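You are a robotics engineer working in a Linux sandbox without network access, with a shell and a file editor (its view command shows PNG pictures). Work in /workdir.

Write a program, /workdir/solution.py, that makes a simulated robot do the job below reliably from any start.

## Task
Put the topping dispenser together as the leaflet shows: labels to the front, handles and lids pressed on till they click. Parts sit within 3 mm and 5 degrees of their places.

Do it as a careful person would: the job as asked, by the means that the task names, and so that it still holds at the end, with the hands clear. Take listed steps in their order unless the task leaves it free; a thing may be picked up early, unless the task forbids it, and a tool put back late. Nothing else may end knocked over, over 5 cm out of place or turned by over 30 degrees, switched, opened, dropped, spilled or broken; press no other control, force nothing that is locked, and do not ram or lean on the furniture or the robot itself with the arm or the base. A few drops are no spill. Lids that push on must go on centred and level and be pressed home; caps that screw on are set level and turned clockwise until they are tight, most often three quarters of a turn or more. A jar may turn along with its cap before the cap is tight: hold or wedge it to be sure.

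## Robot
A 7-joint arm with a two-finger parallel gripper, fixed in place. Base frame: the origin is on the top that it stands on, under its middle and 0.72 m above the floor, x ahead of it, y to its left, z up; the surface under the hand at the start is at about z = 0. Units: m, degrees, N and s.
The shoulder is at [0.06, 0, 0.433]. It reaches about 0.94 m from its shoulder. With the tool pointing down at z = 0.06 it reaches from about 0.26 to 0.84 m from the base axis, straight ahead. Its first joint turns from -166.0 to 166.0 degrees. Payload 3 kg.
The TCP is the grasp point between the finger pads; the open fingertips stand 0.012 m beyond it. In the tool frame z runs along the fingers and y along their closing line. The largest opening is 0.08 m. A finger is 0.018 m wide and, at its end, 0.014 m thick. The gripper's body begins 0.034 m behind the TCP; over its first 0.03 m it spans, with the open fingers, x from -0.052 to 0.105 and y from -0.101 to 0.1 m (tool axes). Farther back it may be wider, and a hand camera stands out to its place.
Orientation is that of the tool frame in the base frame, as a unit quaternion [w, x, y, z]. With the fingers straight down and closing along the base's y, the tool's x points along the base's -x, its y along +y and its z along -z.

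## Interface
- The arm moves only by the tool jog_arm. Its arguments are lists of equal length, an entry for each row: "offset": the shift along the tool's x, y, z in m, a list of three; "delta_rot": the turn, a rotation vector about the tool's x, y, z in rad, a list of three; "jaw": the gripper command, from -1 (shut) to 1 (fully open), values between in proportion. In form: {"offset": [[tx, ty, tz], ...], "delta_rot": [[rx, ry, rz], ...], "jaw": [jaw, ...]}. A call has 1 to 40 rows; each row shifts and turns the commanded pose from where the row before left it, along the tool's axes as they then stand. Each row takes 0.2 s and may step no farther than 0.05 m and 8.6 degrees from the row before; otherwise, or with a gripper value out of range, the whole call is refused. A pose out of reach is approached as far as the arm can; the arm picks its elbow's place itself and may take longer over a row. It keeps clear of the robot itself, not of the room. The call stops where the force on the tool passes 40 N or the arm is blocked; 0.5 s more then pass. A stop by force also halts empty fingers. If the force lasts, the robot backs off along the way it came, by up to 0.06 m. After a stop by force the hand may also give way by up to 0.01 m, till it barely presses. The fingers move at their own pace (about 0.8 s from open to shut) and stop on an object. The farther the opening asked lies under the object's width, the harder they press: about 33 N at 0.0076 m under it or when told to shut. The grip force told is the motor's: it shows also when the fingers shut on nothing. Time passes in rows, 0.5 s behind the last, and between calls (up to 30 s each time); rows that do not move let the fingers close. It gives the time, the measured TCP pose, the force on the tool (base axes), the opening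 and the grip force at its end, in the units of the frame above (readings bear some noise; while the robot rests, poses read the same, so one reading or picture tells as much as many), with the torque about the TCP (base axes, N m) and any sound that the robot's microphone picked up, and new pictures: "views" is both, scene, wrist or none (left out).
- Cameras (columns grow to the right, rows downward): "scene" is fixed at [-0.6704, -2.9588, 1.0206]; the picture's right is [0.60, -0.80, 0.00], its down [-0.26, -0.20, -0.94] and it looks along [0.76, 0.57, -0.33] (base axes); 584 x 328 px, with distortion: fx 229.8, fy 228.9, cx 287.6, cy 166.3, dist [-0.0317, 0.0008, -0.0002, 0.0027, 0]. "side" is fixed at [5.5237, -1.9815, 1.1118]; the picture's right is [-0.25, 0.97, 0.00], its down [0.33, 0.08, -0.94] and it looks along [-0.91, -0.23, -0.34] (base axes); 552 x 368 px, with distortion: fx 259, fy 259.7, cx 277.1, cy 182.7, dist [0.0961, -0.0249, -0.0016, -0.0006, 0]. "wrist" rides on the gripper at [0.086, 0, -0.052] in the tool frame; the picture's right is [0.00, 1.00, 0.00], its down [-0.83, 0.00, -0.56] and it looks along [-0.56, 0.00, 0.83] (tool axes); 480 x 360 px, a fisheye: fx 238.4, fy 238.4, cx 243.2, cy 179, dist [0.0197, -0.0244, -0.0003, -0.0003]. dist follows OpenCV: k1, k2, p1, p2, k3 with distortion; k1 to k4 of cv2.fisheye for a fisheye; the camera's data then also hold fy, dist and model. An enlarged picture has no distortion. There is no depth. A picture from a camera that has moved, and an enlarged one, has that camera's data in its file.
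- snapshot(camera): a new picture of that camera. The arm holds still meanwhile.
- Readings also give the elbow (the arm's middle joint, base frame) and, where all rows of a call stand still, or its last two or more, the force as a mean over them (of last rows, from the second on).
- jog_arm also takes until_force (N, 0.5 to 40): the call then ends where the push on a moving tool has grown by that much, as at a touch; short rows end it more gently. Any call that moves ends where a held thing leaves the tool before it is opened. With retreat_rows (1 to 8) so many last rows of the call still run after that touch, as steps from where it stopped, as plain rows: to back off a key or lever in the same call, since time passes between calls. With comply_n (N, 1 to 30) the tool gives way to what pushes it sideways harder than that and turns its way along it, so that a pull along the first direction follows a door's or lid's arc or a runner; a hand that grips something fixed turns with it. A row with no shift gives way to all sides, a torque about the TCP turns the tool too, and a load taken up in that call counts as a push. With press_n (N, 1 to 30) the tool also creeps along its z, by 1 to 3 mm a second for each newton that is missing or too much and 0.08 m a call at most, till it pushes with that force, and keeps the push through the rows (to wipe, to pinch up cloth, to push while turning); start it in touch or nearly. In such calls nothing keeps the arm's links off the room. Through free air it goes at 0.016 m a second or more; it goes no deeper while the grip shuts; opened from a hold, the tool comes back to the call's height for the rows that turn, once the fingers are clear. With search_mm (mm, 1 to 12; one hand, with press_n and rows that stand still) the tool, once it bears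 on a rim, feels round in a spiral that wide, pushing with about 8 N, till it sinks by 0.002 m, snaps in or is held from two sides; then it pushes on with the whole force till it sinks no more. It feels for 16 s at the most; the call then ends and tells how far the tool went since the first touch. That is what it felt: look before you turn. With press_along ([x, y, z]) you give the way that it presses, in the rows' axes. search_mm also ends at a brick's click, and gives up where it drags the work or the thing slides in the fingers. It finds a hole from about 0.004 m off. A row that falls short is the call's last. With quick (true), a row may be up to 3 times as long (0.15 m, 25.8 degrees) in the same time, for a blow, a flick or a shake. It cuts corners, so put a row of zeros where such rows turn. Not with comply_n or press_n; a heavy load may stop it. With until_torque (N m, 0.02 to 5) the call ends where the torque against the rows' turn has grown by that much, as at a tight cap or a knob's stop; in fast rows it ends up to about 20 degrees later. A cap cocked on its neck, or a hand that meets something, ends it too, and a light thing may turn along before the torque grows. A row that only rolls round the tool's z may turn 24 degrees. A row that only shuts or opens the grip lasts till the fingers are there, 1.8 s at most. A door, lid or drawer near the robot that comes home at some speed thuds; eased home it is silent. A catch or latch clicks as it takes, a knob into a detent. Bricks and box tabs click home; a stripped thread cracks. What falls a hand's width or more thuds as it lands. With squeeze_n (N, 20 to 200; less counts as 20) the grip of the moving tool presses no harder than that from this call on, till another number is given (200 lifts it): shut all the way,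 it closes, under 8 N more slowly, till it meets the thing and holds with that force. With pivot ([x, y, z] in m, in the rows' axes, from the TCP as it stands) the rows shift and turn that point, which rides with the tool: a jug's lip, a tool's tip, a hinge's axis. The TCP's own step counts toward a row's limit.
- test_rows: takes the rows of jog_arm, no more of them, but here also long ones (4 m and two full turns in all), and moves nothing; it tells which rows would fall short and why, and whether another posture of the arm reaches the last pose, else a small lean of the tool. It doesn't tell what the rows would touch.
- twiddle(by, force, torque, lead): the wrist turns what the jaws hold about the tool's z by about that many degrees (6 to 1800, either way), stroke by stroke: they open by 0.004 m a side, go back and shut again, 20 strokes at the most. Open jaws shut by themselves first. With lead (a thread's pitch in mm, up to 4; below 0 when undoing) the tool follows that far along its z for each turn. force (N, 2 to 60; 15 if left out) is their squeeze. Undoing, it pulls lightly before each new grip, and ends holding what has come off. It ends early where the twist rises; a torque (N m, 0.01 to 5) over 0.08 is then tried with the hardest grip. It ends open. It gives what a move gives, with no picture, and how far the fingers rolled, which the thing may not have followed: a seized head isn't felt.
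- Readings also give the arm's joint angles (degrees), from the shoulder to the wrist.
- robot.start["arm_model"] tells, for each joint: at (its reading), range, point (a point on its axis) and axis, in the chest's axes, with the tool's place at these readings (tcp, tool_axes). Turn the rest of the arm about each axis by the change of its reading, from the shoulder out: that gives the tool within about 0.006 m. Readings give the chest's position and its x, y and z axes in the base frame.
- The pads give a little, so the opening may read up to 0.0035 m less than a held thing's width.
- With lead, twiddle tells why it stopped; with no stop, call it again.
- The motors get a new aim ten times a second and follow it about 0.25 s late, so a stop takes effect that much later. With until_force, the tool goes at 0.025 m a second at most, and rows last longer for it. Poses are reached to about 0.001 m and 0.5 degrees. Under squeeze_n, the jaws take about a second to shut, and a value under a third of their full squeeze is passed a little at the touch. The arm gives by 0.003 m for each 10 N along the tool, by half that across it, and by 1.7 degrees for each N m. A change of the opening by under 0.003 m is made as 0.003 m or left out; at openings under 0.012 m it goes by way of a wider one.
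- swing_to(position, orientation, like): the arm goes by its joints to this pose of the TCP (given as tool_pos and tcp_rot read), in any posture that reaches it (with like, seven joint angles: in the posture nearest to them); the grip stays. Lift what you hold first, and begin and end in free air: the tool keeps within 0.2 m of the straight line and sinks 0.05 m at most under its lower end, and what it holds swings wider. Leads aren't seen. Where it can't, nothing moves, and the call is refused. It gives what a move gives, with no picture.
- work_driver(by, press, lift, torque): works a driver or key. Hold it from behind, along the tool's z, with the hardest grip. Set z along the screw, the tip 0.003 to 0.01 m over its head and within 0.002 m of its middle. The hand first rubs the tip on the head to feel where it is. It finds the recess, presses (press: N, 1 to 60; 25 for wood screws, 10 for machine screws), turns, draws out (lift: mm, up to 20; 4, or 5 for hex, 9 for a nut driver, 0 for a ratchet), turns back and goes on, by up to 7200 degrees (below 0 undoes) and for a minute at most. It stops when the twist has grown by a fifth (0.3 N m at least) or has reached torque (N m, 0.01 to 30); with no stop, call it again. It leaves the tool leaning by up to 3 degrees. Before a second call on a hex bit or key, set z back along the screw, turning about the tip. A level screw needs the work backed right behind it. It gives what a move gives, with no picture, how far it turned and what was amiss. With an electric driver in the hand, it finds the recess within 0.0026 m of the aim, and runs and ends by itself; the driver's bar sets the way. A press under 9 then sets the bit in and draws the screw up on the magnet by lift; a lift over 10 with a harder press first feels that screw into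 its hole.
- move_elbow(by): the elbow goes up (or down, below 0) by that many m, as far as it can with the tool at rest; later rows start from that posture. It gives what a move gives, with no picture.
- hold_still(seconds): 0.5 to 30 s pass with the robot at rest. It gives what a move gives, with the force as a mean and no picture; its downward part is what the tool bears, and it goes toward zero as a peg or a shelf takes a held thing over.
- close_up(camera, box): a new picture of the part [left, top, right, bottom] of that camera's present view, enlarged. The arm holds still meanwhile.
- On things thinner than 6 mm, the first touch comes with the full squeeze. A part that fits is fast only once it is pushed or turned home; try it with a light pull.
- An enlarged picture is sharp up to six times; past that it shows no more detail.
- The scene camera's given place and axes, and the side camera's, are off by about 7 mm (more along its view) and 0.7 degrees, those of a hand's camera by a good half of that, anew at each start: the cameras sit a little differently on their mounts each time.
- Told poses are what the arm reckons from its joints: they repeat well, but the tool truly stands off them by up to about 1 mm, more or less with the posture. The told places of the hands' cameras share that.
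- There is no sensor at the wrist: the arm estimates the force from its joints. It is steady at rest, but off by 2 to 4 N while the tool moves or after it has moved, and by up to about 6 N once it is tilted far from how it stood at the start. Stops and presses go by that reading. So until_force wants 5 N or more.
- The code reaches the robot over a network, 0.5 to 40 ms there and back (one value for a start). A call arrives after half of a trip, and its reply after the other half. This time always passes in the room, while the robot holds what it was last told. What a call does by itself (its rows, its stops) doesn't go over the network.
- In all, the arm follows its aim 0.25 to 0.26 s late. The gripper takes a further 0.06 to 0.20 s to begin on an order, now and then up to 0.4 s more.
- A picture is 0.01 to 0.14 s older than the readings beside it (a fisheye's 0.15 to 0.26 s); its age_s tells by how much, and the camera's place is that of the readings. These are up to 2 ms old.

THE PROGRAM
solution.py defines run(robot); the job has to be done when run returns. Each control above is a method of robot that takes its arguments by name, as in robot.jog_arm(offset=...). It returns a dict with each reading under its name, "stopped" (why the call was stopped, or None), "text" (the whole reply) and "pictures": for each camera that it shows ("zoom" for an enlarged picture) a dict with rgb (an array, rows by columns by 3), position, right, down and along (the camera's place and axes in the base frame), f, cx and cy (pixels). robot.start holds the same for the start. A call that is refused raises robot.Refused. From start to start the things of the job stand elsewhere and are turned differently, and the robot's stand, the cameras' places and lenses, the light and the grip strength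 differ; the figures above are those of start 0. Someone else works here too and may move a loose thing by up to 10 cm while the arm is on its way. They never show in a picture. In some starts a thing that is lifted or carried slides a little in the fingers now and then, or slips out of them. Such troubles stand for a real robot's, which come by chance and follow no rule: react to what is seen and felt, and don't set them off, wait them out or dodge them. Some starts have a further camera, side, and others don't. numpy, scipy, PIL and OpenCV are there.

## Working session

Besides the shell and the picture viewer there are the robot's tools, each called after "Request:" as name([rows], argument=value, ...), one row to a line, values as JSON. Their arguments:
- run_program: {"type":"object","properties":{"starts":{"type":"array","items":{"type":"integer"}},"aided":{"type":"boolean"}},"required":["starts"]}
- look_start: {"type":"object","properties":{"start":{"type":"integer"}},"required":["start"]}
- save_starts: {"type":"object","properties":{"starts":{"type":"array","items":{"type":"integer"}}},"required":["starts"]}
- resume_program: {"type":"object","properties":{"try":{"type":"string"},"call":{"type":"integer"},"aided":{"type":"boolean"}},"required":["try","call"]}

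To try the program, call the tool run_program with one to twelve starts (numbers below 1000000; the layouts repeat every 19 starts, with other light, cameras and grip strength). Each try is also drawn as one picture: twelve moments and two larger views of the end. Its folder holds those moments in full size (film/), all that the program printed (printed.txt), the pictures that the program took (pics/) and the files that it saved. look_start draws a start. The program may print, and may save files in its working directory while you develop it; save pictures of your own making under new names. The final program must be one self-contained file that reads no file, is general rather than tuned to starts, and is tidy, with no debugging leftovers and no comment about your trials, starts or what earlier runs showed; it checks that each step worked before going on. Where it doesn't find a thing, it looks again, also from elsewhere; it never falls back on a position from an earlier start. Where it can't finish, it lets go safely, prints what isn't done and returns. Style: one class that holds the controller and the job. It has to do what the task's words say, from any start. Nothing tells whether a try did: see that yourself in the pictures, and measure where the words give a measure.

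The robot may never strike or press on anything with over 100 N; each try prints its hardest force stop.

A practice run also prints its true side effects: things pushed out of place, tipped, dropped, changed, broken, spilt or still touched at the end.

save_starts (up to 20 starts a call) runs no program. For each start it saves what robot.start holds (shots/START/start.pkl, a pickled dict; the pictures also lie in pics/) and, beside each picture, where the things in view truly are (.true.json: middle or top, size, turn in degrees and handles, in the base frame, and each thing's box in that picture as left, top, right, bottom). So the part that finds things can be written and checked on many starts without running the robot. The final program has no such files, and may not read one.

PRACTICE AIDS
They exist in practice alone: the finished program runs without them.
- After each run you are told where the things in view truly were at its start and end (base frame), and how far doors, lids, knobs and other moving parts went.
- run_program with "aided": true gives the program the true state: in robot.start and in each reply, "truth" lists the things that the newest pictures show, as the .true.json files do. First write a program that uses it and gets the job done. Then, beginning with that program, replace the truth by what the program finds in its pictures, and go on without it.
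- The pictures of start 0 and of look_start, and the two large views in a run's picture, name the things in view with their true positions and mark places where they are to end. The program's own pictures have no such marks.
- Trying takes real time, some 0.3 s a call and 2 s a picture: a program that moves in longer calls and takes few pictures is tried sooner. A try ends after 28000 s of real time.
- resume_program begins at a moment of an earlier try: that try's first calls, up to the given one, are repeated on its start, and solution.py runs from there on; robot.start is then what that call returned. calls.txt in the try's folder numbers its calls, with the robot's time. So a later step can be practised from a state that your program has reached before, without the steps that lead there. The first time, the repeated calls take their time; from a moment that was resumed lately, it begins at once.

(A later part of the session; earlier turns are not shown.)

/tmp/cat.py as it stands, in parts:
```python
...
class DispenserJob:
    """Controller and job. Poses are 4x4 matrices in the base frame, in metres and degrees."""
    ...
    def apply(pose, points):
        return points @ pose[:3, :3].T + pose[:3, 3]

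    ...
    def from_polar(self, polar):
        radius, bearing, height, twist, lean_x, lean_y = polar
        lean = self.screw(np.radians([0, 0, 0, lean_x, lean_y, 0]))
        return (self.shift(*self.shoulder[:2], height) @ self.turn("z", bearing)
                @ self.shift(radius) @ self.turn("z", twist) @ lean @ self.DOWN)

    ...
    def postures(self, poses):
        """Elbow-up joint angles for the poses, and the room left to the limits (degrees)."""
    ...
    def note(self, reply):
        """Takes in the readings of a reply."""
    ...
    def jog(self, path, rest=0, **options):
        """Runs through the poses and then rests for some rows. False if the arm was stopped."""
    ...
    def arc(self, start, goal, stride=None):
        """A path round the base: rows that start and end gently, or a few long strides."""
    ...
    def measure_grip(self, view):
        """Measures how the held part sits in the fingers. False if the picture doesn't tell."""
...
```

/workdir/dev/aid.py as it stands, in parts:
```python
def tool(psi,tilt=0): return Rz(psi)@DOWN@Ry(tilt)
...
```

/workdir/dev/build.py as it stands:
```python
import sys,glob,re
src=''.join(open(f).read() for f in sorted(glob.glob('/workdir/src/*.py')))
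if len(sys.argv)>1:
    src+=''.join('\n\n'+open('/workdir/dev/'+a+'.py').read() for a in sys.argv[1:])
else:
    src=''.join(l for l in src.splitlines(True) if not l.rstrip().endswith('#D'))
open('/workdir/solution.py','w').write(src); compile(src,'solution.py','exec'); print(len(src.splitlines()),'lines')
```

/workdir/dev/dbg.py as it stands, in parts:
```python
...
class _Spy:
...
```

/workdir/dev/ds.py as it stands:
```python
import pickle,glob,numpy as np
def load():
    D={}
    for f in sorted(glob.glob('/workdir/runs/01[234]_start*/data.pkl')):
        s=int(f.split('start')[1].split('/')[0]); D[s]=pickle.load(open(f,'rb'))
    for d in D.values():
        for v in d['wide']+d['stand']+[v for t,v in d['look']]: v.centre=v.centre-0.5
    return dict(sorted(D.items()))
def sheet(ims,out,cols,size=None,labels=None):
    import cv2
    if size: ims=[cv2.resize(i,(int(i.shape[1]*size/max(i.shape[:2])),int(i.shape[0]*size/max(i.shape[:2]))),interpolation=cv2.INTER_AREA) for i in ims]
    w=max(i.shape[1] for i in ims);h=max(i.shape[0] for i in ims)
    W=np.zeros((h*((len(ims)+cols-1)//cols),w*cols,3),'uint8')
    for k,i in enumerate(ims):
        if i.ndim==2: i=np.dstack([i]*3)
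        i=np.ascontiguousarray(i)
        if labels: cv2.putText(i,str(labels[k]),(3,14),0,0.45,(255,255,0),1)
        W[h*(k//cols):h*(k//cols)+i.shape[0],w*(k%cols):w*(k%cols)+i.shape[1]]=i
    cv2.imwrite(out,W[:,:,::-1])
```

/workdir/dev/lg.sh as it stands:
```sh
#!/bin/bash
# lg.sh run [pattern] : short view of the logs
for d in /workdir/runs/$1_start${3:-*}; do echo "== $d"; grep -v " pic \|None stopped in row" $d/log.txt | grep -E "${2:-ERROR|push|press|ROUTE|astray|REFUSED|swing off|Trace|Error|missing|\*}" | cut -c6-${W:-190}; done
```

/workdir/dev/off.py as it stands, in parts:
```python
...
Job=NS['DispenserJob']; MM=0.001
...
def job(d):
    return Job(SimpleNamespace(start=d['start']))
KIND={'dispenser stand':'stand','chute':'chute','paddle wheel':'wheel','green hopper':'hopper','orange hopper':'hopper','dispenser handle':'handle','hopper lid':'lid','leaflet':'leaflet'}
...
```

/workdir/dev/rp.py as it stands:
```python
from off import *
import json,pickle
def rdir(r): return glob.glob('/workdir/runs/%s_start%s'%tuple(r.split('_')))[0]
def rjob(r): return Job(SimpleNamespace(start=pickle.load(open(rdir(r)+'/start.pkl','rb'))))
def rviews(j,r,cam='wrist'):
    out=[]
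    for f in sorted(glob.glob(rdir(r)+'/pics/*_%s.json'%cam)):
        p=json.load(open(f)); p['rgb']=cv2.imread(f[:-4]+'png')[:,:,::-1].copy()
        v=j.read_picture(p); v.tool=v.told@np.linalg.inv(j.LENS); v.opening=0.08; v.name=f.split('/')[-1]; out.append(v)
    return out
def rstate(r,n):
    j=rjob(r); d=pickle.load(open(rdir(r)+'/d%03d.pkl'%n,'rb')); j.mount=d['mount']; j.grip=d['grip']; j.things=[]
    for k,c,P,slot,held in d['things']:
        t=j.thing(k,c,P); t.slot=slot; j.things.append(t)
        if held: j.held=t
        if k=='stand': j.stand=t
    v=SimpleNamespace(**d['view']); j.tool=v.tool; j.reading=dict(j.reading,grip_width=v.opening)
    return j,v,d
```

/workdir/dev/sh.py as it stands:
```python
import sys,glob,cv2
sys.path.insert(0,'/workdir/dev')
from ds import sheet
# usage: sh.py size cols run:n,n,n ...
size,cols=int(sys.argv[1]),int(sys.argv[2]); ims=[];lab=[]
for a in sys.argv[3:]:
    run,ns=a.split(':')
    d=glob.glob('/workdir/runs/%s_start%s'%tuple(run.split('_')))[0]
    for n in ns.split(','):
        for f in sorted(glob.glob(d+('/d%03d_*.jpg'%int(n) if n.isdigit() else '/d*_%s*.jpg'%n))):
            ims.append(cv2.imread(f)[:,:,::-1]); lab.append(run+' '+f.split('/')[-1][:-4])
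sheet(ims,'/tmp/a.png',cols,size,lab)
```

```bash
cd /workdir; python3 dev/sh.py 400 4 020_1:22,23,24,25,26,27,28,29; grep "grip wheel" runs/020_start{2,3,6,7,9,12,13}/log.txt | cut -c16-150 | awk 'NR%2==1'
```

```text
/log.txt: 542  358 grip wheel 0.476 [0 0.4 -0.1 -0.1 0.4 0.3] 0.502 [-1.70 0.5 1.00 -0 -0.5 0.2] T[0.5 0.6 0.5] y-0.0 t90
/log.txt: 594  408 grip wheel 0.703 [-0.9 -0.2 1.10 -0.5 -0.3 -0.2] 0.588 [-1.60 -0.3 1.50 0.2 -0.4 -0.2] T[0.8 -0.6 -0.4] y0.3 t90
/log.txt: 627  447 grip wheel 0.715 [-0 0.1 0.1 0.1 -0.1 0.2] 0.709 [-0 0.1 0.1 0.2 -0.1 0.2] T[0.4 -0.3 -0.8] y0.2 t90
/log.txt: 392  231 grip wheel 0.756 [-0.1 -0.1 0.1 0.3 0 0.3] 0.755 [-0.1 -0.1 0.1 0.3 0 0.3] T[-1.00 -0.4 -0.8] y-0.1 t90
/log.txt: 555  392 grip wheel 0.635 [0.2 0.5 0.6 -0 0.6 -0.3] 0.681 [1.40 0.4 0.6 -0.2 -0.3 -0.5] T[-0.2 0.7 -0.7] y-0.3 t90
/log.txt: 410  288 grip wheel 0.33 [0.1 -0.5 -0.4 1.50 0.2 0.5] 0.781 [2.20 -0.6 0.3 -0.7 0.8 -0.1] T[-1.00 1.30 0] y-0.1 t90
/log.txt: 440  305 grip wheel 0.149 [-0.3 -0 0.1 0 -0.3 -0.3] 0.188 [0.7 0.4 10.30 -1.90 7.20 0] T[-1.00 -13.10 -18.90] y-15.3 t124
/log.txt: 470  329 grip wheel 0.199 [-0.5 -0.1 0.2 1.60 -0.5 0.4] 0.188 [2.90 0.2 0.9 2.60 7.40 1.20] T[1.50 -18.70 -23.80] y-28.0 t135
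/log.txt: 529  381 grip wheel 0.787 [1.30 -0.5 -0.1 -0.2 0.6 0.2] 0.789 [1.20 -0.5 -0.1 -0.2 0.9 0.2] T[1.30 -0.6 -0.5] y-0.6 t90
/log.txt: 555  396 grip wheel 0.208 [-0 -0 0.2 -0.3 -0.5 -0.3] 0.203 [6.00 -0.2 -7.20 0.2 4.50 0.2] T[-0.4 -16.60 -22.80] y-42.0 t128
/log.txt: 589  419 grip wheel 0.224 [0.3 -0.4 -0.7 1.70 -0.2 0.3] 0.23 [1.20 -0.7 1.20 1.70 7.90 2.30] T[0.7 -16.60 -22.50] y-43.2 t129
/log.txt: 673  517 grip wheel 0.798 [1.20 -0.5 -0.2 -0.3 0.5 -0.2] 0.799 [1.20 -0.5 -0.2 -0.4 0.4 -0.3] T[0.3 -0.7 -0.4] y86.7 t90
/log.txt: 699  534 grip wheel 0.19 [-0.3 0.2 -0 -0.2 0.1 -0.3] 0.274 [-13.70 0.4 12.50 -0.2 -5.80 1.00] T[0 -16.40 -21.40] y64.8 t127
/log.txt: 726  557 grip wheel 0.212 [0 -0.4 -0.6 2.00 0.2 0.7] 0.251 [0 -0.1 9.30 0.5 11.30 -0.8] T[0.6 -15.50 -21.40] y64.9 t128
/log.txt: 821  664 grip wheel 0.403 [0.1 -0.6 -0 1.20 -1.20 1.10] 0.777 [0.9 -0.8 -0.2 -0.6 -4.50 -0.2] T[0.6 -0.7 -0.1] y179.0 t86
/log.txt: 848  681 grip wheel 0.193 [-0.6 -0.1 0.5 0.1 0 0.3] 0.195 [-10.30 0.1 -9.80 -0.3 -5.20 -0] T[-1.60 -13.40 -18.70] y168.6 t122
/log.txt: 877  704 grip wheel 0.16 [-0.4 -0.1 0.4 -0.4 -1.00 0.4] 0.184 [1.90 0 -3.30 1.70 11.00 1.20] T[0.5 -19.80 -24.10] y158.0 t133
/log.txt: 933  765 grip wheel 0.691 [-0.7 -0.1 0.2 -1.10 0.4 0] 0.719 [0.1 -0 0.5 -0.3 2.00 0.1] T[-1.10 0.1 0.9] y-179.5 t90
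/log.txt: 980  818 grip wheel 0.395 [-0.3 -0.6 0 0.7 -0.1 0.3] 0.442 [-7.60 -0.7 3.40 0.6 -0.1 1.90] T[-0.6 -1.00 -0.6] y-0.5 t90
/log.txt:1017  863 grip wheel 0.718 [-0.1 0.2 -0.1 -0.8 -0.1 -0.2] 0.717 [-0.1 0.2 -0.1 -0.8 -0.1 -0.2] T[1.50 -1.30 -0.3] y0.1 t90
/log.txt: 683  500 grip wheel 0.708 [0.2 -0.7 -0 0 -0.9 -0.1] 0.749 [-0.2 -0.7 -0 -0.5 -0 -0.3] T[0.7 0.2 -0.3] y-0.5 t90
/log.txt: 712  521 grip wheel 0.11 [0.3 -0.4 -0.8 1.30 -0.4 0.3] 0.203 [9.00 -0.6 8.40 1.90 -2.60 0.2] T[2.50 -6.30 -11.20] y-12.9 t110
/log.txt: 748  550 grip wheel 0.103 [-0.3 0.1 0.2 0.6 0.3 -0.4] 0.181 [-5.90 -0.6 5.00 -0.7 13.40 0.6] T[2.30 -4.20 -10.20] y-19.2 t123
/log.txt: 800  605 grip wheel 0.749 [-0 -0.2 0.1 0.1 -0.3 0] 0.751 [-0 -0.2 0.1 0.1 0 0] T[0 0.9 -0.2] y-0.0 t90
/log.txt: 864  666 grip wheel 0.743 [-0.4 -0.6 0.6 0 -0.4 0.2] 0.764 [-0.8 -0.6 0.6 -0.4 0.6 0.1] T[1.10 0.5 -0] y-0.0 t90
/log.txt: 890  681 grip wheel 0.142 [0.5 0.1 -0.2 0.4 1.10 -0.2] 0.278 [9.20 -0 5.20 0.5 -2.60 -0.6] T[2.60 -9.10 -14.40] y-30.6 t116
/log.txt: 916  702 grip wheel 0.131 [-0 -0.3 0.4 1.70 -0.7 0.5] 0.249 [9.40 0.2 4.40 -0.3 -2.50 0.3] T[2.80 -9.60 -15.40] y-32.2 t117
/log.txt: 984  764 grip wheel 0.374 [-0.2 -0.3 0.3 -0.9 -1.00 0.4] 0.541 [-1.10 -0.5 1.70 1.80 -3.90 0.8] T[1.20 1.10 1.50] y2.2 t87
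/log.txt:1006  779 grip wheel 0.134 [-0.2 0.1 0.9 0.7 -0.9 0.1] 0.281 [5.00 0.2 1.10 -0.5 0.2 0.6] T[3.20 -9.00 -16.10] y-28.4 t117
/log.txt:1028  797 grip wheel 0.129 [-0.3 0.2 -0.3 -0.7 -0.9 -0.4] 0.288 [5.40 0.4 0.1 -1.00 0.6 0.2] T[3.60 -9.10 -15.30] y-29.5 t117
/log.txt:1126  905 grip wheel 0.419 [0.1 -0.6 1.10 1.30 -0.7 1.00] 0.729 [0.4 -0.8 1.20 -0.7 -2.40 -0.2] T[0.3 0.5 -0.4] y-0.8 t88
/log.txt:1150  922 grip wheel 0.138 [-0.1 -0.2 0.5 0.1 0.2 0.3] 0.159 [-7.00 -0.4 -2.30 -0.8 4.50 -0.1] T[4.00 -11.10 -17.40] y-10.5 t1
/log.txt: 455  324 grip wheel 0.691 [0.5 -0.5 -0.9 0.2 0.6 1.00] 0.723 [1.10 -0.4 -1.10 0.1 0 0.9] T[-0 2.10 -0.7] y0.4 t90
/log.txt: 506  371 grip wheel 0.49 [0.2 -0.4 -0.1 2.40 0.4 0.6] 0.497 [0.2 -0.2 1.90 -0.2 0 0.5] T[-0.5 1.20 -0.3] y0.1 t90
2/log.txt: 455  326 grip wheel 0.583 [-0.1 -0.5 0.1 0.3 -0.3 -0.3] 0.659 [0.7 -0.4 -0.3 -0.1 0.3 -0.6] T[-0 -0.1 -1.20] y-0.6 t90
2/log.txt: 512  375 grip wheel 0.639 [-0.5 -0 0.7 0.5 0.2 0.2] 0.646 [-1.10 -0 0.8 0.5 0.5 0.1] T[-0.4 -0.6 -0.7] y-0.1 t90
3/log.txt: 414  287 grip wheel 0.411 [-0.4 0.3 0.3 -0.3 0.5 0.1] 0.646 [-0.9 0.5 -0.8 -0.6 -0 -0] T[-0.9 0.2 -1.20] y0.4 t90
3/log.txt: 467  336 grip wheel 0.442 [-0 0.5 0.3 -2.10 0.3 -0] 0.452 [-4.10 0.9 2.50 0.6 0.5 -0.1] T[-0.8 0.1 -0.4] y0.3 t90
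```

View /tmp/a.png

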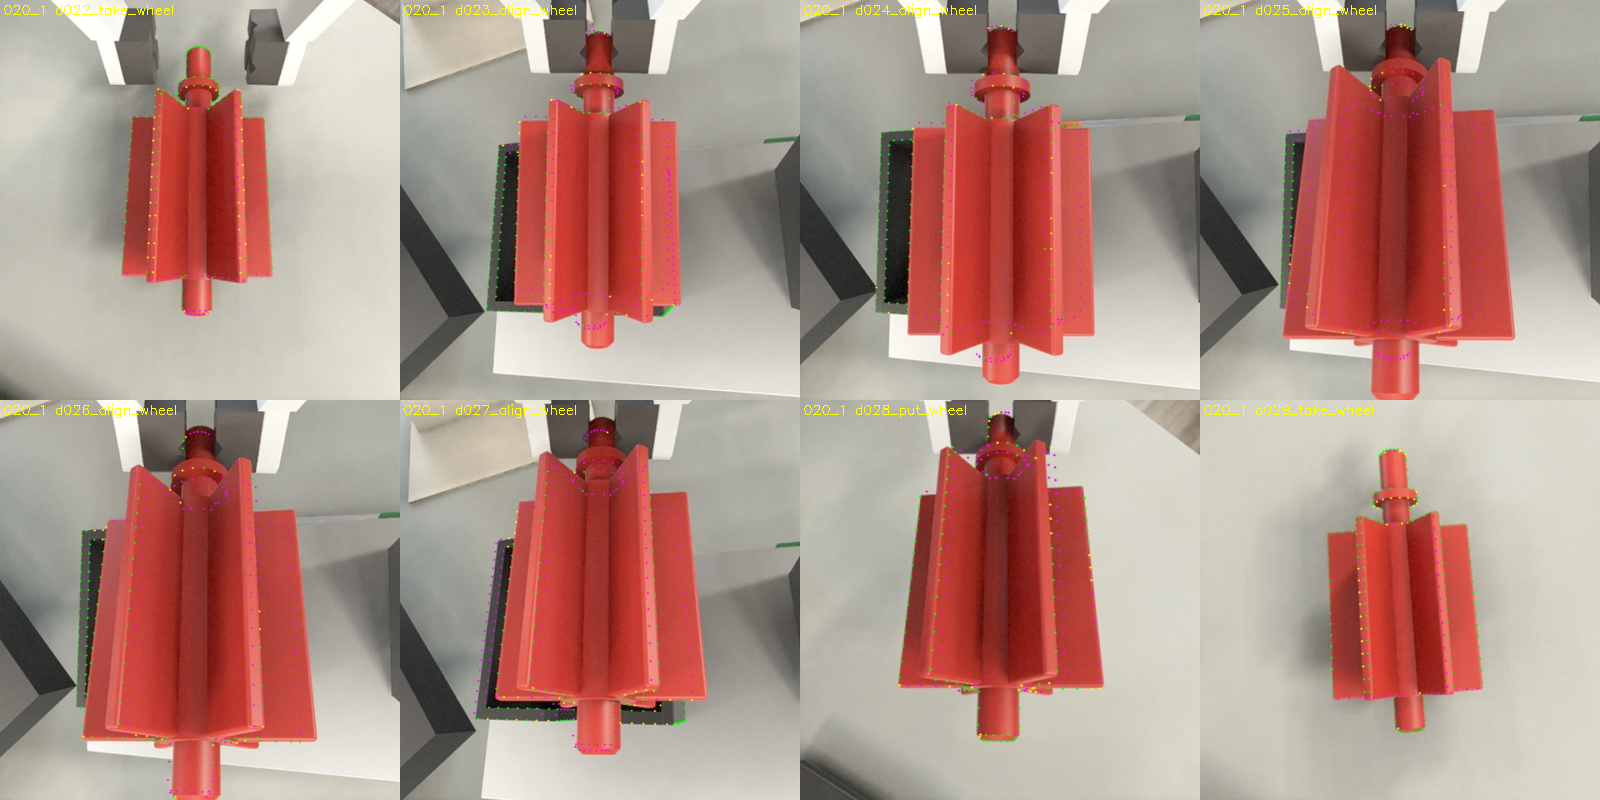

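```bash
cd /workdir; cat > dev/ih.py <<'E'
from rp import *
import os
def tpose3(j,kind,d,pose):
    c=j.apply(pose,j.shapes[kind].middle)
    ts=[t for t in d['truth'] if KIND.get(t['name'])==kind]
    if not ts: return None
    return min(ts,key=lambda t:np.linalg.norm(t['centre']-c))
def inhand(kind,runs='02*'):
    """(run,n,job,view,truth,first) with job.grip = grip as taken"""
    for dd in sorted(glob.glob('/workdir/runs/%s_start*'%runs)):
        r=dd.split('/')[-1].replace('start',''); g=None; cnt=0
        for f in sorted(glob.glob(dd+'/d*_%s.jpg'%kind)):
            n=int(f.split('/')[-1][1:4]); name=f.split('/')[-1].split('_')[1]
            if name=='take':
                d=pickle.load(open(dd+'/d%03d.pkl'%n,'rb')); g=np.linalg.solve(d['view']['tool'],d['items'][0][1]); cnt=0
            elif name in('align','put') and g is not None:
                j,v,d=rstate(r,n); j.grip=g; t=tpose3(j,kind,d,d['items'][0][1]); cnt+=1
                if t is not None and j.held is not None: yield r,n,j,v,t,cnt
def terr(j,kind,pose,t):
    e=(j.apply(pose,j.shapes[kind].middle)-t['centre'])*1000
    ax=pose[:3,1] if kind in('wheel','handle') else pose[:3,2]
    tilt=np.degrees(np.arccos(ax[2]))
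    return e@j.tool[:3,:3], tilt, t['tilt']
E
cat > dev/t24.py <<'E'
from ih import *
Job.delta=lambda *a,**k:0; Job.truth=lambda *a,**k:0
kind=sys.argv[1]
for r,n,j,v,t,cnt in inhand(kind):
    if cnt>1: continue
    e0=terr(j,kind,j.tool@j.grip,t); ok=j.measure_grip(v); e=terr(j,kind,j.tool@j.grip,t)
    print(r,n,'nom',e0[0].round(1),'%.0f'%e0[1],'true',e0[2],'| fit',ok,e[0].round(1),'%.0f'%e[1])
E
python3 dev/t24.py wheel
```

```text
020_1 23 nom [ 2.   0.1 -5. ] 90 true 83 | fit True [-4.1  0.3  4.5] 100
020_1 31 nom [ 0.9 -0.2 -1.5] 90 true 86 | fit True [ 1.  -0.7  0.2] 94
020_1 39 nom [-0.3  0.  -1.9] 90 true 87 | fit False [-0.3  0.  -1.9] 90
020_1 49 nom [ 0.8 -0.6 -2.3] 90 true 86 | fit True [ 0.1 -0.9 -0.2] 94
020_1 57 nom [ 2.2  0.  -6.6] 90 true 81 | fit True [ 0.7 -0.8 -0.8] 97
020_1 67 nom [-0.5 -0.2 -0.4] 90 true 90 | fit True [ 0.1 -0.8 -0.6] 91
020_1 75 nom [ 0.2 -0.9 -0.8] 90 true 87 | fit True [ 0.5 -1.2  0.2] 92
020_1 83 nom [ 0.8 -0.6 -1.8] 90 true 87 | fit True [ 0.7 -0.9 -0.2] 92
020_1 91 nom [ 0.8 -1.   0.3] 90 true 90 | fit True [ 1.2 -0.8 -0.2] 90
020_1 99 nom [ 0.2 -0.4  0. ] 90 true 90 | fit True [ 0.7 -1.  -0.5] 89
020_12 28 nom [ 1.2 -0.1  1.2] 90 true 90 | fit True [ 0.9 -0.2  0.8] 90
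020_12 33 nom [ 1.  -0.4  0.6] 89 true 90 | fit True [ 0.7 -0.2  0.7] 89
020_13 26 nom [0.7 0.2 0.3] 90 true 90 | fit True [0.6 0.4 0. ] 90
020_13 31 nom [-0.6 -0.2  1.1] 90 true 90 | fit True [-0.8  0.9  1.1] 90
020_2 32 nom [ 0.6 -0.8 -0.6] 90 true 90 | fit True [ 0.6 -0.2 -0.7] 90
020_2 37 nom [1.  0.5 0.8] 90 true 90 | fit True [-1.  -0.1  1.5] 91
020_2 40 nom [ 1.2 -0.1  0.5] 90 true 90 | fit True [1.  0.  0.3] 90
020_3 23 nom [1.2 0.4 1. ] 90 true 90 | fit True [1.6 0.7 0.6] 90
020_3 31 nom [14.4  0.2  2.5] 90 true 90 | fit True [14.1  0.5  2.8] 89
020_3 37 nom [ 0.  -0.1  0.2] 90 true 90 | fit True [1.1 0.7 0.7] 91
020_6 26 nom [-0.7  0.3 -0.9] 90 true 90 | fit True [ 0.6 -0.4  0. ] 89
020_6 34 nom [0.8 0.2 0.1] 90 true 90 | fit True [ 1.2 -0.6  0.7] 89
020_6 44 nom [-0.1 -0.5  1. ] 90 true 90 | fit True [0.6 0.1 0.7] 89
020_6 54 nom [ 1.4  0.5 -0.2] 90 true 86 | fit True [ 1.7 -0.1  0.1] 93
020_6 62 nom [ 1.4 -0.9 -0.5] 90 true 90 | fit True [ 0.8 -0.7 -0.7] 90
020_6 67 nom [2.  0.6 0.7] 90 true 90 | fit True [-0.5  0.1  2. ] 90
020_6 70 nom [ 0.8  0.  -0.2] 90 true 90 | fit True [ 1.  -0.1 -0.1] 90
020_7 38 nom [ 0.2 -0.5  0.4] 90 true 90 | fit True [ 0.7 -0.7  0. ] 90
020_7 48 nom [ 0.2  0.5 -0. ] 90 true 90 | fit True [0.6 0.  0.1] 89
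020_7 53 nom [ 0.9 -0.5 -1. ] 90 true 90 | fit True [ 0.9 -0.6 -0.2] 91
020_7 61 nom [ 1.6 -0.1 -2. ] 90 true 87 | fit True [ 0.7 -0.6 -0.1] 93
020_7 71 nom [ 0.8 -0.4 -1.7] 90 true 88 | fit True [ 0.4 -0.8  0.3] 92
020_9 27 nom [-0.1 -1.2  0.5] 90 true 90 | fit True [ 0.1 -1.7  1.7] 92
020_9 32 nom [-0.3 -1.1  0. ] 90 true 90 | fit True [ 0.3 -1.7  0.3] 90
```

```bash
cd /workdir; W=140 dev/lg.sh 020 "wheel" 3 | cut -c1-135| head -24; for s in 7 ; do W=150 dev/lg.sh 020 "ERROR|PLAN|ROUTE|missing|push|\*|DROP|put" $s | tail -n +6 | cut -c1-140 | head -40; done
```

```text
== /workdir/runs/020_start3
  75 study wheel 0.591 1.00
  75 found wheel red 0.785 T[6.00 -13.20 -0.3] y-179.6 t90
  80 study wheel 0.775 1.00
  80 found wheel red 0.717 T[-0.7 -0.7 -0.6] y0.5 t90
 126 cramped ((wheel 13.67 15.97) (handle 6.80 15.96))
 204 PLAN wheel 0 wheel fit 10 47.03 [0.429 29.00 0.134 -4.39 0 10.00]
 211 look wheel 0.828 [0 0.2 0.2 0 0 -0] T[-0.7 -0.5 -0.4] y0.5 t90
 217 look wheel 0.738 [-0.3 -0.3 0.2 0 0 -0.1] T[-1.00 -0.8 -0.2] y0.4 t90
 226 grip wheel 0.666 [0.5 0.4 0.1 -0.2 0.6 -0.3] 0.717 [1.40 0.6 -0.2 -0.2 0.3 -0.4] T[-1.00 0.2 -0.8] y-0.1 t90
 231 grip wheel 0.756 [-0.1 -0.1 0.1 0.3 0 0.3] 0.755 [-0.1 -0.1 0.1 0.3 0 0.3] T[-1.00 -0.4 -0.8] y-0.1 t90
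 247 seated wheel 0.401 1786.69 [-3.40 0.4 -1.10 -0.2 -0.4 0.2] T[-0.3 0.7 -0.8] y-0.3 t90 rel[-50.00 -3.20 130.00] 0
 247 PLAN wheel 1 hopper move 10 23.60 [0.651 58.07 0.08 31.93 0 10.00]
 279 PLAN wheel 1 wheel move 10 70.95 [0.624 45.63 0.018 74.37 0 10.00]
 284 look wheel 0.576 [-0.3 -0 -0.2 0 0 -0.1] T[5.60 -13.20 -0.5] y-179.8 t90
 293 look wheel 0.615 [-0.1 -0.6 0.3 0 0 0] T[5.60 -13.80 -0.3] y-179.8 t90
 301 grip wheel 0.655 [0.1 0.7 -0.3 -0.4 -1.10 -0] 0.489 [-2.40 0.2 1.40 -0.3 -3.00 -0.5] T[6.80 -12.70 -0.3] y-180.0 t90
 307 put wheel [-0.7 -0.5 -0.6 -0.1 -0.4 -0] [0.64 -0.47 1.97]
 312 PLAN wheel 1 wheel fit 0 33.53 [0.448 41.87 0.134 162.85 0 0]
 318 look wheel 0.67 [0.6 -0.2 0.4 0 -0 -0] T[7.40 -13.10 0.2] y179.9 t90
 327 look wheel 0.547 [0.4 -1.30 -0.1 -0 0 0.4] T[7.80 -14.30 0.1] y-179.7 t90
 331 ERROR wheel 1 the fingers missed the wheel
 369 study wheel 0.708 1.00
 369 found wheel red 0.735 T[-0.1 0 -0.6] y-0.0 t90
 226 push 1.66 [0.1 0.2 1.70 0.2 -0 0] [-0.8 0.2 0.8] T[0.2 0.2 -0.2] y0.2 t0 rel[-49.70 2.70 119.00] 0
 238 push 1.60 [-0.5 0.5 1.60 -0 -0.4 0.2] [0.5 0.1 -0.2] T[0.5 -0.5 -0.1] y-0.4 t0 rel[-50.60 2.50 119.00] 1
 250 push 3.97 [-0 1.10 4.00 0.2 -0.1 -0.2] [-1.60 -1.20 -0.5] T[0.4 0 0.1] y0.2 t0 rel[-50.60 2.50 119.00] 0
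 263 push 3.45 [-0 1.00 3.40 -0.2 0 -0.1] [0.1 -2.10 0.4] T[0.1 0 -0.2] y0.3 t0 rel[-50.60 2.50 119.00] 0
 266 ERROR chute 0 the chute doesn't go in
 279 put chute [0.3 0 -0.3 0.3 -0.4 -0.1] [-0.08 -0.55 0.06]
 283 PLAN chute 0 chute fit 0 41.17 [0.376 54.94 0.143 23.42 0 0]
 298 ERROR chute 0 the arm was stopped
 300 DROPPED chute
 302 missing
 352 PLAN chute 0 chute fit 10 24.34 [0.376 54.94 0.143 113.42 -0 10.00]
 372 ERROR chute 0 it isn't where it lay
 375 missing
 422 PLAN chute 0 chute fit 0 2.41 [0.376 54.94 0.143 23.42 0 0]
 464 push 0.84 [-0.2 0.2 0.8 0.1 -0.4 -0.1] [-0.8 -0.2 1.00] T[-0.3 -0.8 -0.2] y-0.2 t0 rel[-50.80 3.50 119.00] -180
 468 PLAN wheel 1 wheel fit 20 62.68 [0.268 55.62 0.133 117.70 30.57 18.11]
 508 push 44.07 [-23.90 -0.5 37.00 0.3 0 0.6] [2.30 -1.10 -1.40] T[-0 -3.50 -7.40] y-2.6 t103 rel[23.40 -4.20 175.00] 3
 519 push 39.81 [-17.80 -0 35.60 0 0.4 0.5] [0.5 -1.90 0.9] T[2.40 -6.50 -12.70] y-13.3 t111 rel[26.00 -6.70 178.00] 14
 529 push 39.47 [-17.60 -0.1 35.40 0.1 0.3 0] [2.50 -0.9 0] T[2.20 -6.90 -12.80] y-13.6 t112 rel[26.00 -6.70 178.00] 14
 539 push 38.85 [-17.40 -0.2 34.70 0.2 0.3 0.6] [1.20 -0.4 -1.00] T[2.40 -7.50 -12.40] y-14.0 t112 rel[25.00 -7.00 177.00] 15
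 542 ERROR wheel 1 the wheel doesn't go in
 555 put wheel [-0.8 -0.2 -1.00 -0.4 0.2 0] [1.32 -2.96 0.65]
 560 PLAN wheel 1 wheel fit 20 87.28 [0.269 55.36 0.134 118.56 30.57 18.11]
 571 ERROR wheel 1 the wheel has moved
 574 PLAN wheel 1 wheel fit 20 110.66 [0.269 55.36 0.134 118.56 30.57 18.11]
 611 ERROR wheel 1 the arm can't get there
 624 put wheel [0 0.3 -0.7 -0.1 -0.1 -0.2] [-0.14 -2.36 2.72]
 629 PLAN wheel 1 wheel fit 10 121.13 [0.265 55.04 0.135 -66.74 -0 10.00]
 634 NO ROUTE [0.659 50.28 0.082 59.66 -0.023 20.11] [0.66 50.25 0.103 -120.59 0 10.00]
 634 ERROR wheel 1 the arm can't get there
 638 PLAN wheel 1 wheel fit 20 135.76 [0.268 55.25 0.135 118.46 30.57 18.11]
 679 push 48.66 [-25.90 0.4 41.20 0.1 -0.2 0.2] [0.7 -1.80 1.40] T[2.80 -9.80 -14.80] y-31.7 t117 rel[14.80 -7.10 186.00] 32
 689 push 39.74 [-21.20 0.2 33.60 0.3 0.3 0.4] [0.4 -1.10 0.5] T[2.70 -9.40 -15.20] y-30.8 t117 rel[18.90 -7.20 179.00] 31
 700 push 40.44 [-21.50 -0.3 34.30 -0.2 0 -0.1] [0.7 -0.6 -0.7] T[2.00 -9.30 -15.20] y-31.8 t117 rel[19.90 -7.00 179.00] 32
 710 push 38.57 [-20.10 -0.6 32.90 0.2 -0 0.1] [0.1 -0.6 1.70] T[2.40 -9.50 -15.10] y-31.9 t118 rel[21.10 -7.80 178.00] 32
 712 ERROR wheel 1 the wheel doesn't go in
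 726 put wheel [0.5 -0 -1.30 0 -0.2 -0.3] [-0.18 -1.17 1.00]
 730 PLAN wheel 1 wheel fit 10 146.52 [0.266 55.16 0.135 -67.02 -0 10.00]
 736 NO ROUTE [0.66 50.25 0.076 59.17 -0.207 20.03] [0.662 50.27 0.103 -121.57 0 10.00]
 736 ERROR wheel 1 the arm can't get there
```

```bash
cd /workdir; W=150 dev/lg.sh 020 "ERROR|PLAN|ROUTE|missing|push|\*|DROP|put|found" 18 | tail -n +12 | cut -c1-130 | head -14; W=150 dev/lg.sh 020 "." 2 | sed -n '/PLAN handle/,$p' | cut -c1-130 | head -22;  W=150 dev/lg.sh 020 "ERROR|PLAN|ROUTE|REFU" 6 | sed -n '/PLAN handle/,$p' | cut -c1-130 | head -16
```

```text
 132 PLAN chute 0 chute fit 10 7.24 [0.312 54.53 0.147 2.43 -0 10.00]
 176 push -0.161 [0.3 -0 -0.2 0.3 0 0.2] [0.6 0.4 1.10] T[0.8 -1.50 -0.3] y-0.0 t0 rel[-49.90 3.40 119.00] 0
 180 PLAN chute 1 chute fit -10 6.85 [0.331 36.98 0.147 109.81 0 -10.00]
 203   * thud, thud stopped in row 4: the held thing left the tool; the commanded pose is now the measured one [-1.50 0.3 -1.10]
 203 ERROR chute 1 the arm was stopped
 204 DROPPED chute
 206 missing
 258 found chute black 0.579 T[-182.50 -1109.10 -91.00] y48.7 t0
 274 found chute black 0.425 T[-391.20 610.20 -91.00] y18.0 t0
 279 found chute black 0.413 T[-396.70 618.90 -91.00] y34.9 t0
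 279 ERROR chute 1 no chute is to be seen
 285 missing
 287 REFUSED it found no way there; nothing moved
 336 found chute black 0.419 T[-383.20 574.90 -77.10] y-56.2 t0
 463 PLAN handle 1 handle move 47 109.62 [0.558 37.30 0.021 82.70 -0 -25.00]
 474 look handle 0.856 [0.4 -0.3 0.1 0 0 0] T[0.3 -0.3 0] y-36.0 t0
 480 look handle 0.821 [-0.1 -0.1 0.2 0 0 0] T[0.1 -0.4 0.2] y-36.0 t0
 482 width 0.0309 [-0.97 -1.83 -0.77]
 491 grip handle 0.835 [0.7 0.1 0.1 0 -0.1 -0.5] 0.837 [0.7 0.1 0.1 -0 -0.1 -0.7] T[1.00 -0.9 -0.6] y-45.4 t72
 496 put handle [-0.2 0.7 -0.7 0.1 0.1 0.2] [-3.13 -0.29 1.50]
 501 PLAN handle 1 handle fit -10 41.20 [0.312 35.13 0.13 -10.24 15.07 -9.77]
 506 look handle 0.629 [-0.5 -4.40 0.4 0 -0 -1.90] T[1.50 -1.20 0.5] y88.7 t87
 517 look handle 0.699 [-0.5 0 -0.4 -0 0 2.60] T[1.10 -1.20 0] y-88.8 t87
 519 width 0.0309 [-0.3 -0.76 -1.42]
 521 NO ROUTE [0.554 37.02 0.067 81.92 -0.058 -10.29] [0.284 36.00 0.13 -11.11 15.07 -9.77]
 521 ERROR handle 1 the arm can't get there
 529 grip handle 0.861 [-0.7 -0.1 0.6 0 2.00 -0.7] 0.873 [-0.8 -0.1 0.7 -0 2.40 -0.5] T[1.20 -0.7 0.1] y-82.9 t87
 535 put handle [-0.1 0.1 -0.6 -0.2 0.1 0.2] [-1.07 -0.87 1.82]
 540 PLAN handle 1 handle fit 10 57.13 [0.312 35.36 0.134 172.17 15.07 9.77]
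 549 look handle 0.516 [-0.9 0.9 -0.1 -0 0 2.90] T[0.2 0.5 0] y-87.6 t87
 558 look handle 0.596 [-1.20 1.40 0.7 0 -0 -2.60] T[-1.10 1.90 0.7] y89.8 t87
 559 width 0.0313 [-1.09 0.03 0.54]
 575 ERROR handle 1 the arm can't get there
 580 astray 56.00 (91.10 -47.40 -48.80 161.80 -58.60 66.50 -123.70)
 593 grip handle 0.611 [0.6 0.1 0.3 -0 -1.40 0.8] 0.747 [-0.5 0 0.6 0 -3.50 1.30] T[-0.1 0.5 0.1] y87.7 t87
 598 put handle [-1.00 -0.8 -1.20 -0.1 0.1 0.3] [-0.6 -0.86 0.87]
 880 PLAN handle 1 handle move -25 133.40 [0.262 -46.45 0.021 -73.55 0 47.00]
 916 PLAN handle 1 handle fit 20 66.01 [0.251 -1.20 0.134 140.94 15.30 19.53]
 938 NO ROUTE [0.265 -46.75 0.072 -70.49 -0.268 20.12] [0.231 3.43 0.134 136.32 15.30 19.53]
 938 ERROR handle 1 the arm can't get there
 958 PLAN handle 1 handle fit 20 89.50 [0.251 -1.20 0.134 140.94 15.30 19.53]
 973 NO ROUTE [0.265 -46.64 0.071 -73.15 -0.061 19.87] [0.231 3.43 0.134 136.32 15.30 19.53]
 973 ERROR handle 1 the arm can't get there
 990 PLAN handle 1 handle fit 20 114.58 [0.251 -1.20 0.134 140.94 15.30 19.53]
1007 NO ROUTE [0.265 -46.59 0.071 -73.30 0.095 20.18] [0.231 3.43 0.134 136.32 15.30 19.53]
1007 ERROR handle 1 the arm can't get there
1025 PLAN handle 1 handle fit 10 122.90 [0.25 -1.42 0.134 -41.49 -0 10.00]
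1044 NO ROUTE [0.267 -46.78 0.072 108.35 0.225 10.01] [0.23 3.21 0.134 -46.12 -0 10.00]
1044 ERROR handle 1 the arm can't get there
1062 PLAN handle 1 handle fit 20 139.23 [0.251 -1.20 0.134 140.94 15.30 19.53]
1089 NO ROUTE [0.264 -46.61 0.072 -67.85 -0.036 20.16] [0.231 3.43 0.134 136.32 15.30 19.53]
1089 ERROR handle 1 the arm can't get there
```

```bash
cd /workdir; W=200 dev/lg.sh 020 "." 18 | sed -n '/ 180 PLAN/,/DROPPED/p' | cut -c1-140; awk '$2>178 && $2<207' runs/020_start18/calls.txt | tr '\n' ';'; echo; W=200 dev/lg.sh 020 "." 7 | sed -n '/ 283 PLAN/,/DROPPED/p' | cut -c1-140; awk '$2>282 && $2<301' runs/020_start7/calls.txt | tr '\n' ';'; echo; grep -h "left the tool" runs/0*/log.txt | cut -c1-100; ls runs/020_start18/film; ls runs/020_start18/pics | sed -n 1,200p | tr '\n' ' ' | sed 's/[0-9]*_[a-z]*.json //g' | cut -c1-700
```

```text
 180 PLAN chute 1 chute fit -10 6.85 [0.331 36.98 0.147 109.81 0 -10.00]
 187 look chute 0.868 [-0.5 -0.2 0.2 0 0 -0.1] T[0.8 -1.40 -0.6] y-0.4 t0
 197 look chute 0.825 [0.1 -0.4 -0.1 0 0 0.2] T[1.00 -1.70 -0.7] y-0.2 t0
 199 width 0.0561 [-2.20 1.13 0.31]
 203   * thud, thud stopped in row 4: the held thing left the tool; the commanded pose is now the measured one [-1.50 0.3 -1.10]
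 203 ERROR chute 1 the arm was stopped
 204 DROPPED chute
97 180.0 s jog_arm;98 180.1 s close_up;99 182.0 s jog_arm;100 185.5 s swing_to;101 187.2 s jog_arm;102 187.2 s close_up;103 191.7 s jog_arm;104 193.0 s jog_arm;105 194.3 s jog_arm;106 195.6 s jog_arm;107 197.0 s jog_arm;108 197.0 s close_up;109 199.0 s jog_arm;110 201.0 s jog_arm;111 202.6 s jog_arm;112 203.9 s jog_arm;113 206.2 s jog_arm;
 283 PLAN chute 0 chute fit 0 41.17 [0.376 54.94 0.143 23.42 0 0]
 290 look chute 0.877 [1.10 0.7 -0.3 -0 -0 0.1] T[0.1 -0.1 -0.4] y-0.0 t0
 294 look chute 0.825 [0.2 -0 0.2 0 0 -0.1] T[0.3 -0.1 -0.2] y-0.1 t0
 296 width 0.056 [2.15 -1.15 -0.04]
 298 ERROR chute 0 the arm was stopped
 300 DROPPED chute
159 283.1 s jog_arm;160 284.9 s jog_arm;161 285.6 s jog_arm;162 288.5 s swing_to;163 289.8 s jog_arm;164 289.8 s close_up;165 294.5 s jog_arm;166 294.5 s close_up;167 296.5 s jog_arm;168 298.4 s jog_arm;169 299.7 s jog_arm;
 322  203   * thud, thud stopped in row 4: the held thing left the tool; the commanded pose is now t
 466  298   * None stopped in row 7: the held thing left the tool; the commanded pose is now the mea
 562  419   * thud the held thing left the tool; the commanded pose is now the measured one [0.4 -1.
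00_0s.png
01_44s.png
02_97s.png
03_144s.png
04_203s.png
05_287s.png
06_361s.png
07_518s.png
08_719s.png
09_907s.png
10_1078s.png
11_1205s.png
000_scene.png 000_side.png 000_wrist.png 005_wrist.png 008_wrist.png 012_wrist.png 015_wrist.png 019_wrist.png 024_zoom.png 028_zoom.png 032_zoom.png 037_zoom.png 042_zoom.png 048_zoom.png 053_zoom.png 058_zoom.png 063_zoom.png 069_zoom.png 073_zoom.png 078_zoom.png 082_zoom.png 085_zoom.png 090_zoom.png 097_zoom.png 104_zoom.png 110_zoom.png 120_zoom.png 124_zoom.png 131_zoom.png 143_wrist.png 146_wrist.png 149_wrist.png 152_wrist.png 156_wrist.png 165_zoom.png 176_zoom.png 180_zoom.png 188_wrist.png 191_wrist.png 194_wrist.png 198_wrist.png 201_wrist.png 209_zoom.png 221_zoom.png 226_zoom.png 229_zoom.png 237_wrist.png 240_wrist.png 243_wrist.png 246_wrist.png 249_wrist.png 257_zoom.png 26
```

```bash
cd /workdir; grep -B8 -A4 "left the tool" runs/0*/log.txt | grep -v "020_start18\|020_start7" | cut -c1-170; python3 - <<'E'
import sys; sys.path.insert(0,'dev')
from ds import sheet
import cv2
d='runs/020_start18/pics/'
sheet([cv2.imread(d+f)[::-1,::-1,::-1] for f in ('008_wrist.png','012_wrist.png','015_wrist.png','146_wrist.png','149_wrist.png','152_wrist.png')],'/tmp/a.png',3)
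E
```

```text
--
--
runs/020_start9/log.txt- 534  392 seated wheel 0.406 1600.62 [3.20 0.4 -1.40 -0.6 -0.6 0.3] T[-0 1.20 -0.6] y-0.4 t90 rel[-50.10 -4.10 130.00] 0
runs/020_start9/log.txt- 534  392    pic 34
runs/020_start9/log.txt- 536  392 PLAN handle 1 handle move -25 83.61 [0.271 -1.71 0.021 1.71 0 47.00]
runs/020_start9/log.txt- 543  401 look handle 0.735 [-0.1 -0.5 0.3 0 0 0] T[0.8 1.50 0.1] y71.0 t0
runs/020_start9/log.txt- 543  401    pic 35
runs/020_start9/log.txt- 550  410 look handle 0.838 [0.3 0.7 -0.3 0 0 0] T[1.10 2.20 -0.2] y71.0 t0
runs/020_start9/log.txt- 550  410    pic 36
runs/020_start9/log.txt- 552  412 width 0.0314 [1.49 -0.62 1.24]
runs/020_start9/log.txt: 562  419   * thud the held thing left the tool; the commanded pose is now the measured one [0.4 -1.30 0.9]
runs/020_start9/log.txt- 562  419 swing off [-1.00 13.00 -0 147.00 -1.00 68.00 -0] (19.70 11.70 -2.20 149.30 1.30 19.00 -98.20)
runs/020_start9/log.txt- 562  419 ERROR handle 1 the arm was stopped
runs/020_start9/log.txt- 563  420 DROPPED handle
runs/020_start9/log.txt- 564  422 missing
```

View /tmp/a.png

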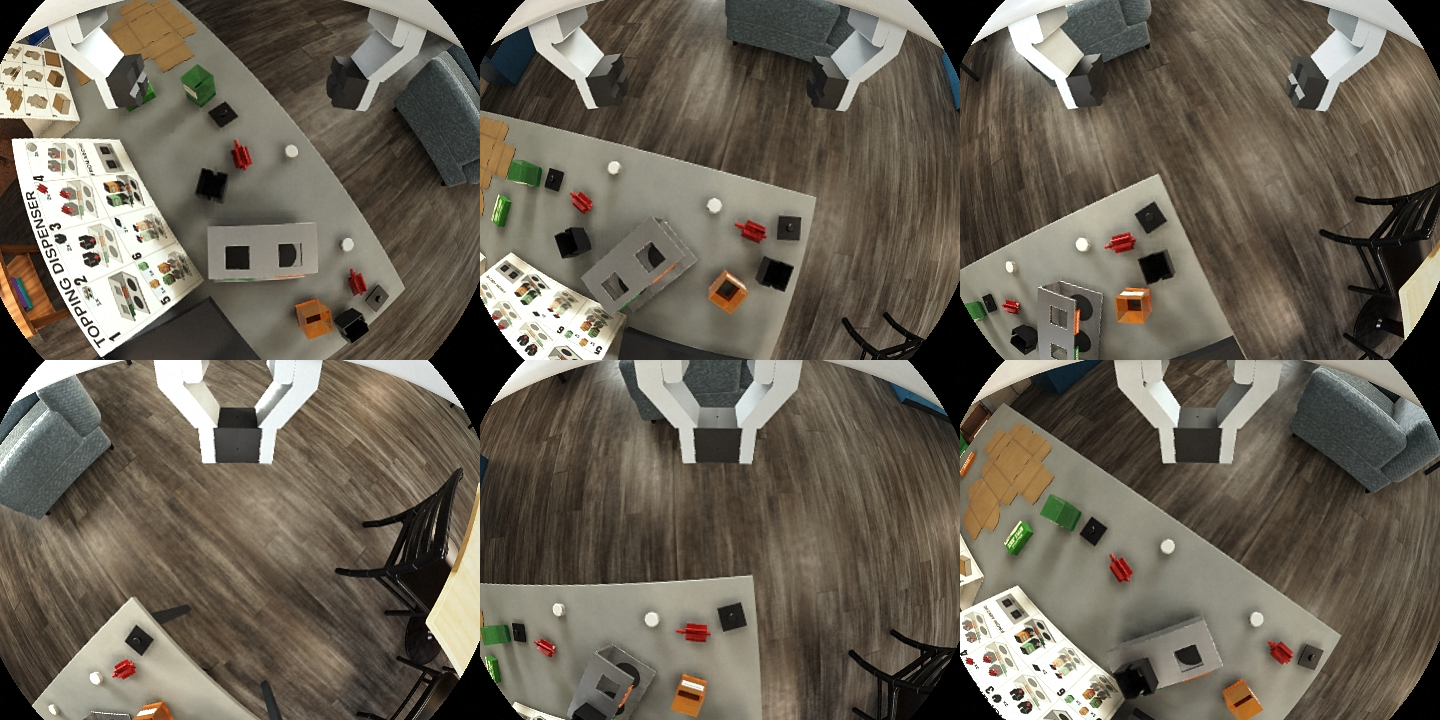

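```bash
cd /workdir; cat > dev/exp1.py <<'E'
def run(robot):
    j=DispenserJob(_Spy(robot))
    def st(tag,goal):
        a,room=j.postures([goal])
        j.log(tag,np.round(j.reading['joint angles']),'ik',np.degrees(a[0]).round(),room.round(),'err',j.delta(goal,j.tool),str(j.reading['stopped'])[:60])
    j.log(np.degrees(j.joint_range))
    j.jog(j.arc(j.tool,j.from_polar([0.45,-10,0.4,0,0,0])),rest=3)
    P=[[0.45,60,0.4,0,0,0],[0.35,-60,0.35,150,0,20],[0.6,-80,0.2,-80,0,-25],[0.4,-70,0.13,0,0,0],[0.284,-70,0.13,-11,15,-10],[0.284,-70,0.13,-11,0,0],[0.36,-70,0.2,140,15,20],[0.231,-70,0.134,136,15,20],[0.36,-70,0.2,172,15,10],[0.29,-70,0.134,172,15,10],[0.36,-70,0.2,-46,0,10],[0.23,-70,0.134,-46,0,10],[0.25,-70,0.134,0,0,0],[0.25,-70,0.134,0,0,10],[0.25,-70,0.134,0,0,-10],[0.23,-70,0.134,0,0,-20]]
    for p in P:
        g=j.from_polar(p); j.log('GOAL',p)
        j.jog(j.arc(j.tool,g),rest=3); st('  jog ',g)
        try:
            j.note(robot.move_elbow(by=0.3)); st('  elb ',g)
        except robot.Refused as e: j.log('refused',e)
    j.log(j.reading['text'])
E
python3 dev/build.py dbg exp1
```

```text
1589 lines
```

Request:
run_program(starts=[18])

```text
start 18: the program ran to its end; ended at 93 s after 35 calls; force stops 0; side effects: none; picture: runs/021_start18/film.png
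truly, at the start (base frame, m): dispenser stand middle [0.28, 0.225, 0.053], turned -33.0 degrees; chute middle [0.352, -0.049, 0.042], turned -95.0 degrees; paddle wheel middle [0.43, 0.018, 0.018], turned 171.0 degrees; green hopper middle [0.388, 0.638, 0.048], turned -77.0 degrees; chute middle [0.279, 0.403, 0.042], turned 132.0 degrees; paddle wheel middle [0.376, 0.438, 0.018], turned 163.0 degrees; orange hopper middle [0.292, 0.035, 0.048], turned 68.0 degrees; hopper lid middle [0.457, -0.071, 0.013], turned -80.0 degrees; dispenser handle middle [0.483, 0.376, 0.01], turned -88.0 degrees; hopper lid middle [0.404, 0.555, 0.013], turned 92.0 degrees; leaflet middle [0.044, 0.453, 0.133], turned 90.0 degrees
truly, at the end (base frame, m): dispenser stand middle [0.28, 0.225, 0.053], turned -33.0 degrees; chute middle [0.352, -0.049, 0.042], turned -95.0 degrees; green hopper middle [0.388, 0.638, 0.048], turned -77.0 degrees; chute middle [0.279, 0.403, 0.042], turned 132.0 degrees; orange hopper middle [0.292, 0.035, 0.048], turned 68.0 degrees; hopper lid middle [0.457, -0.071, 0.013], turned -80.0 degrees
```

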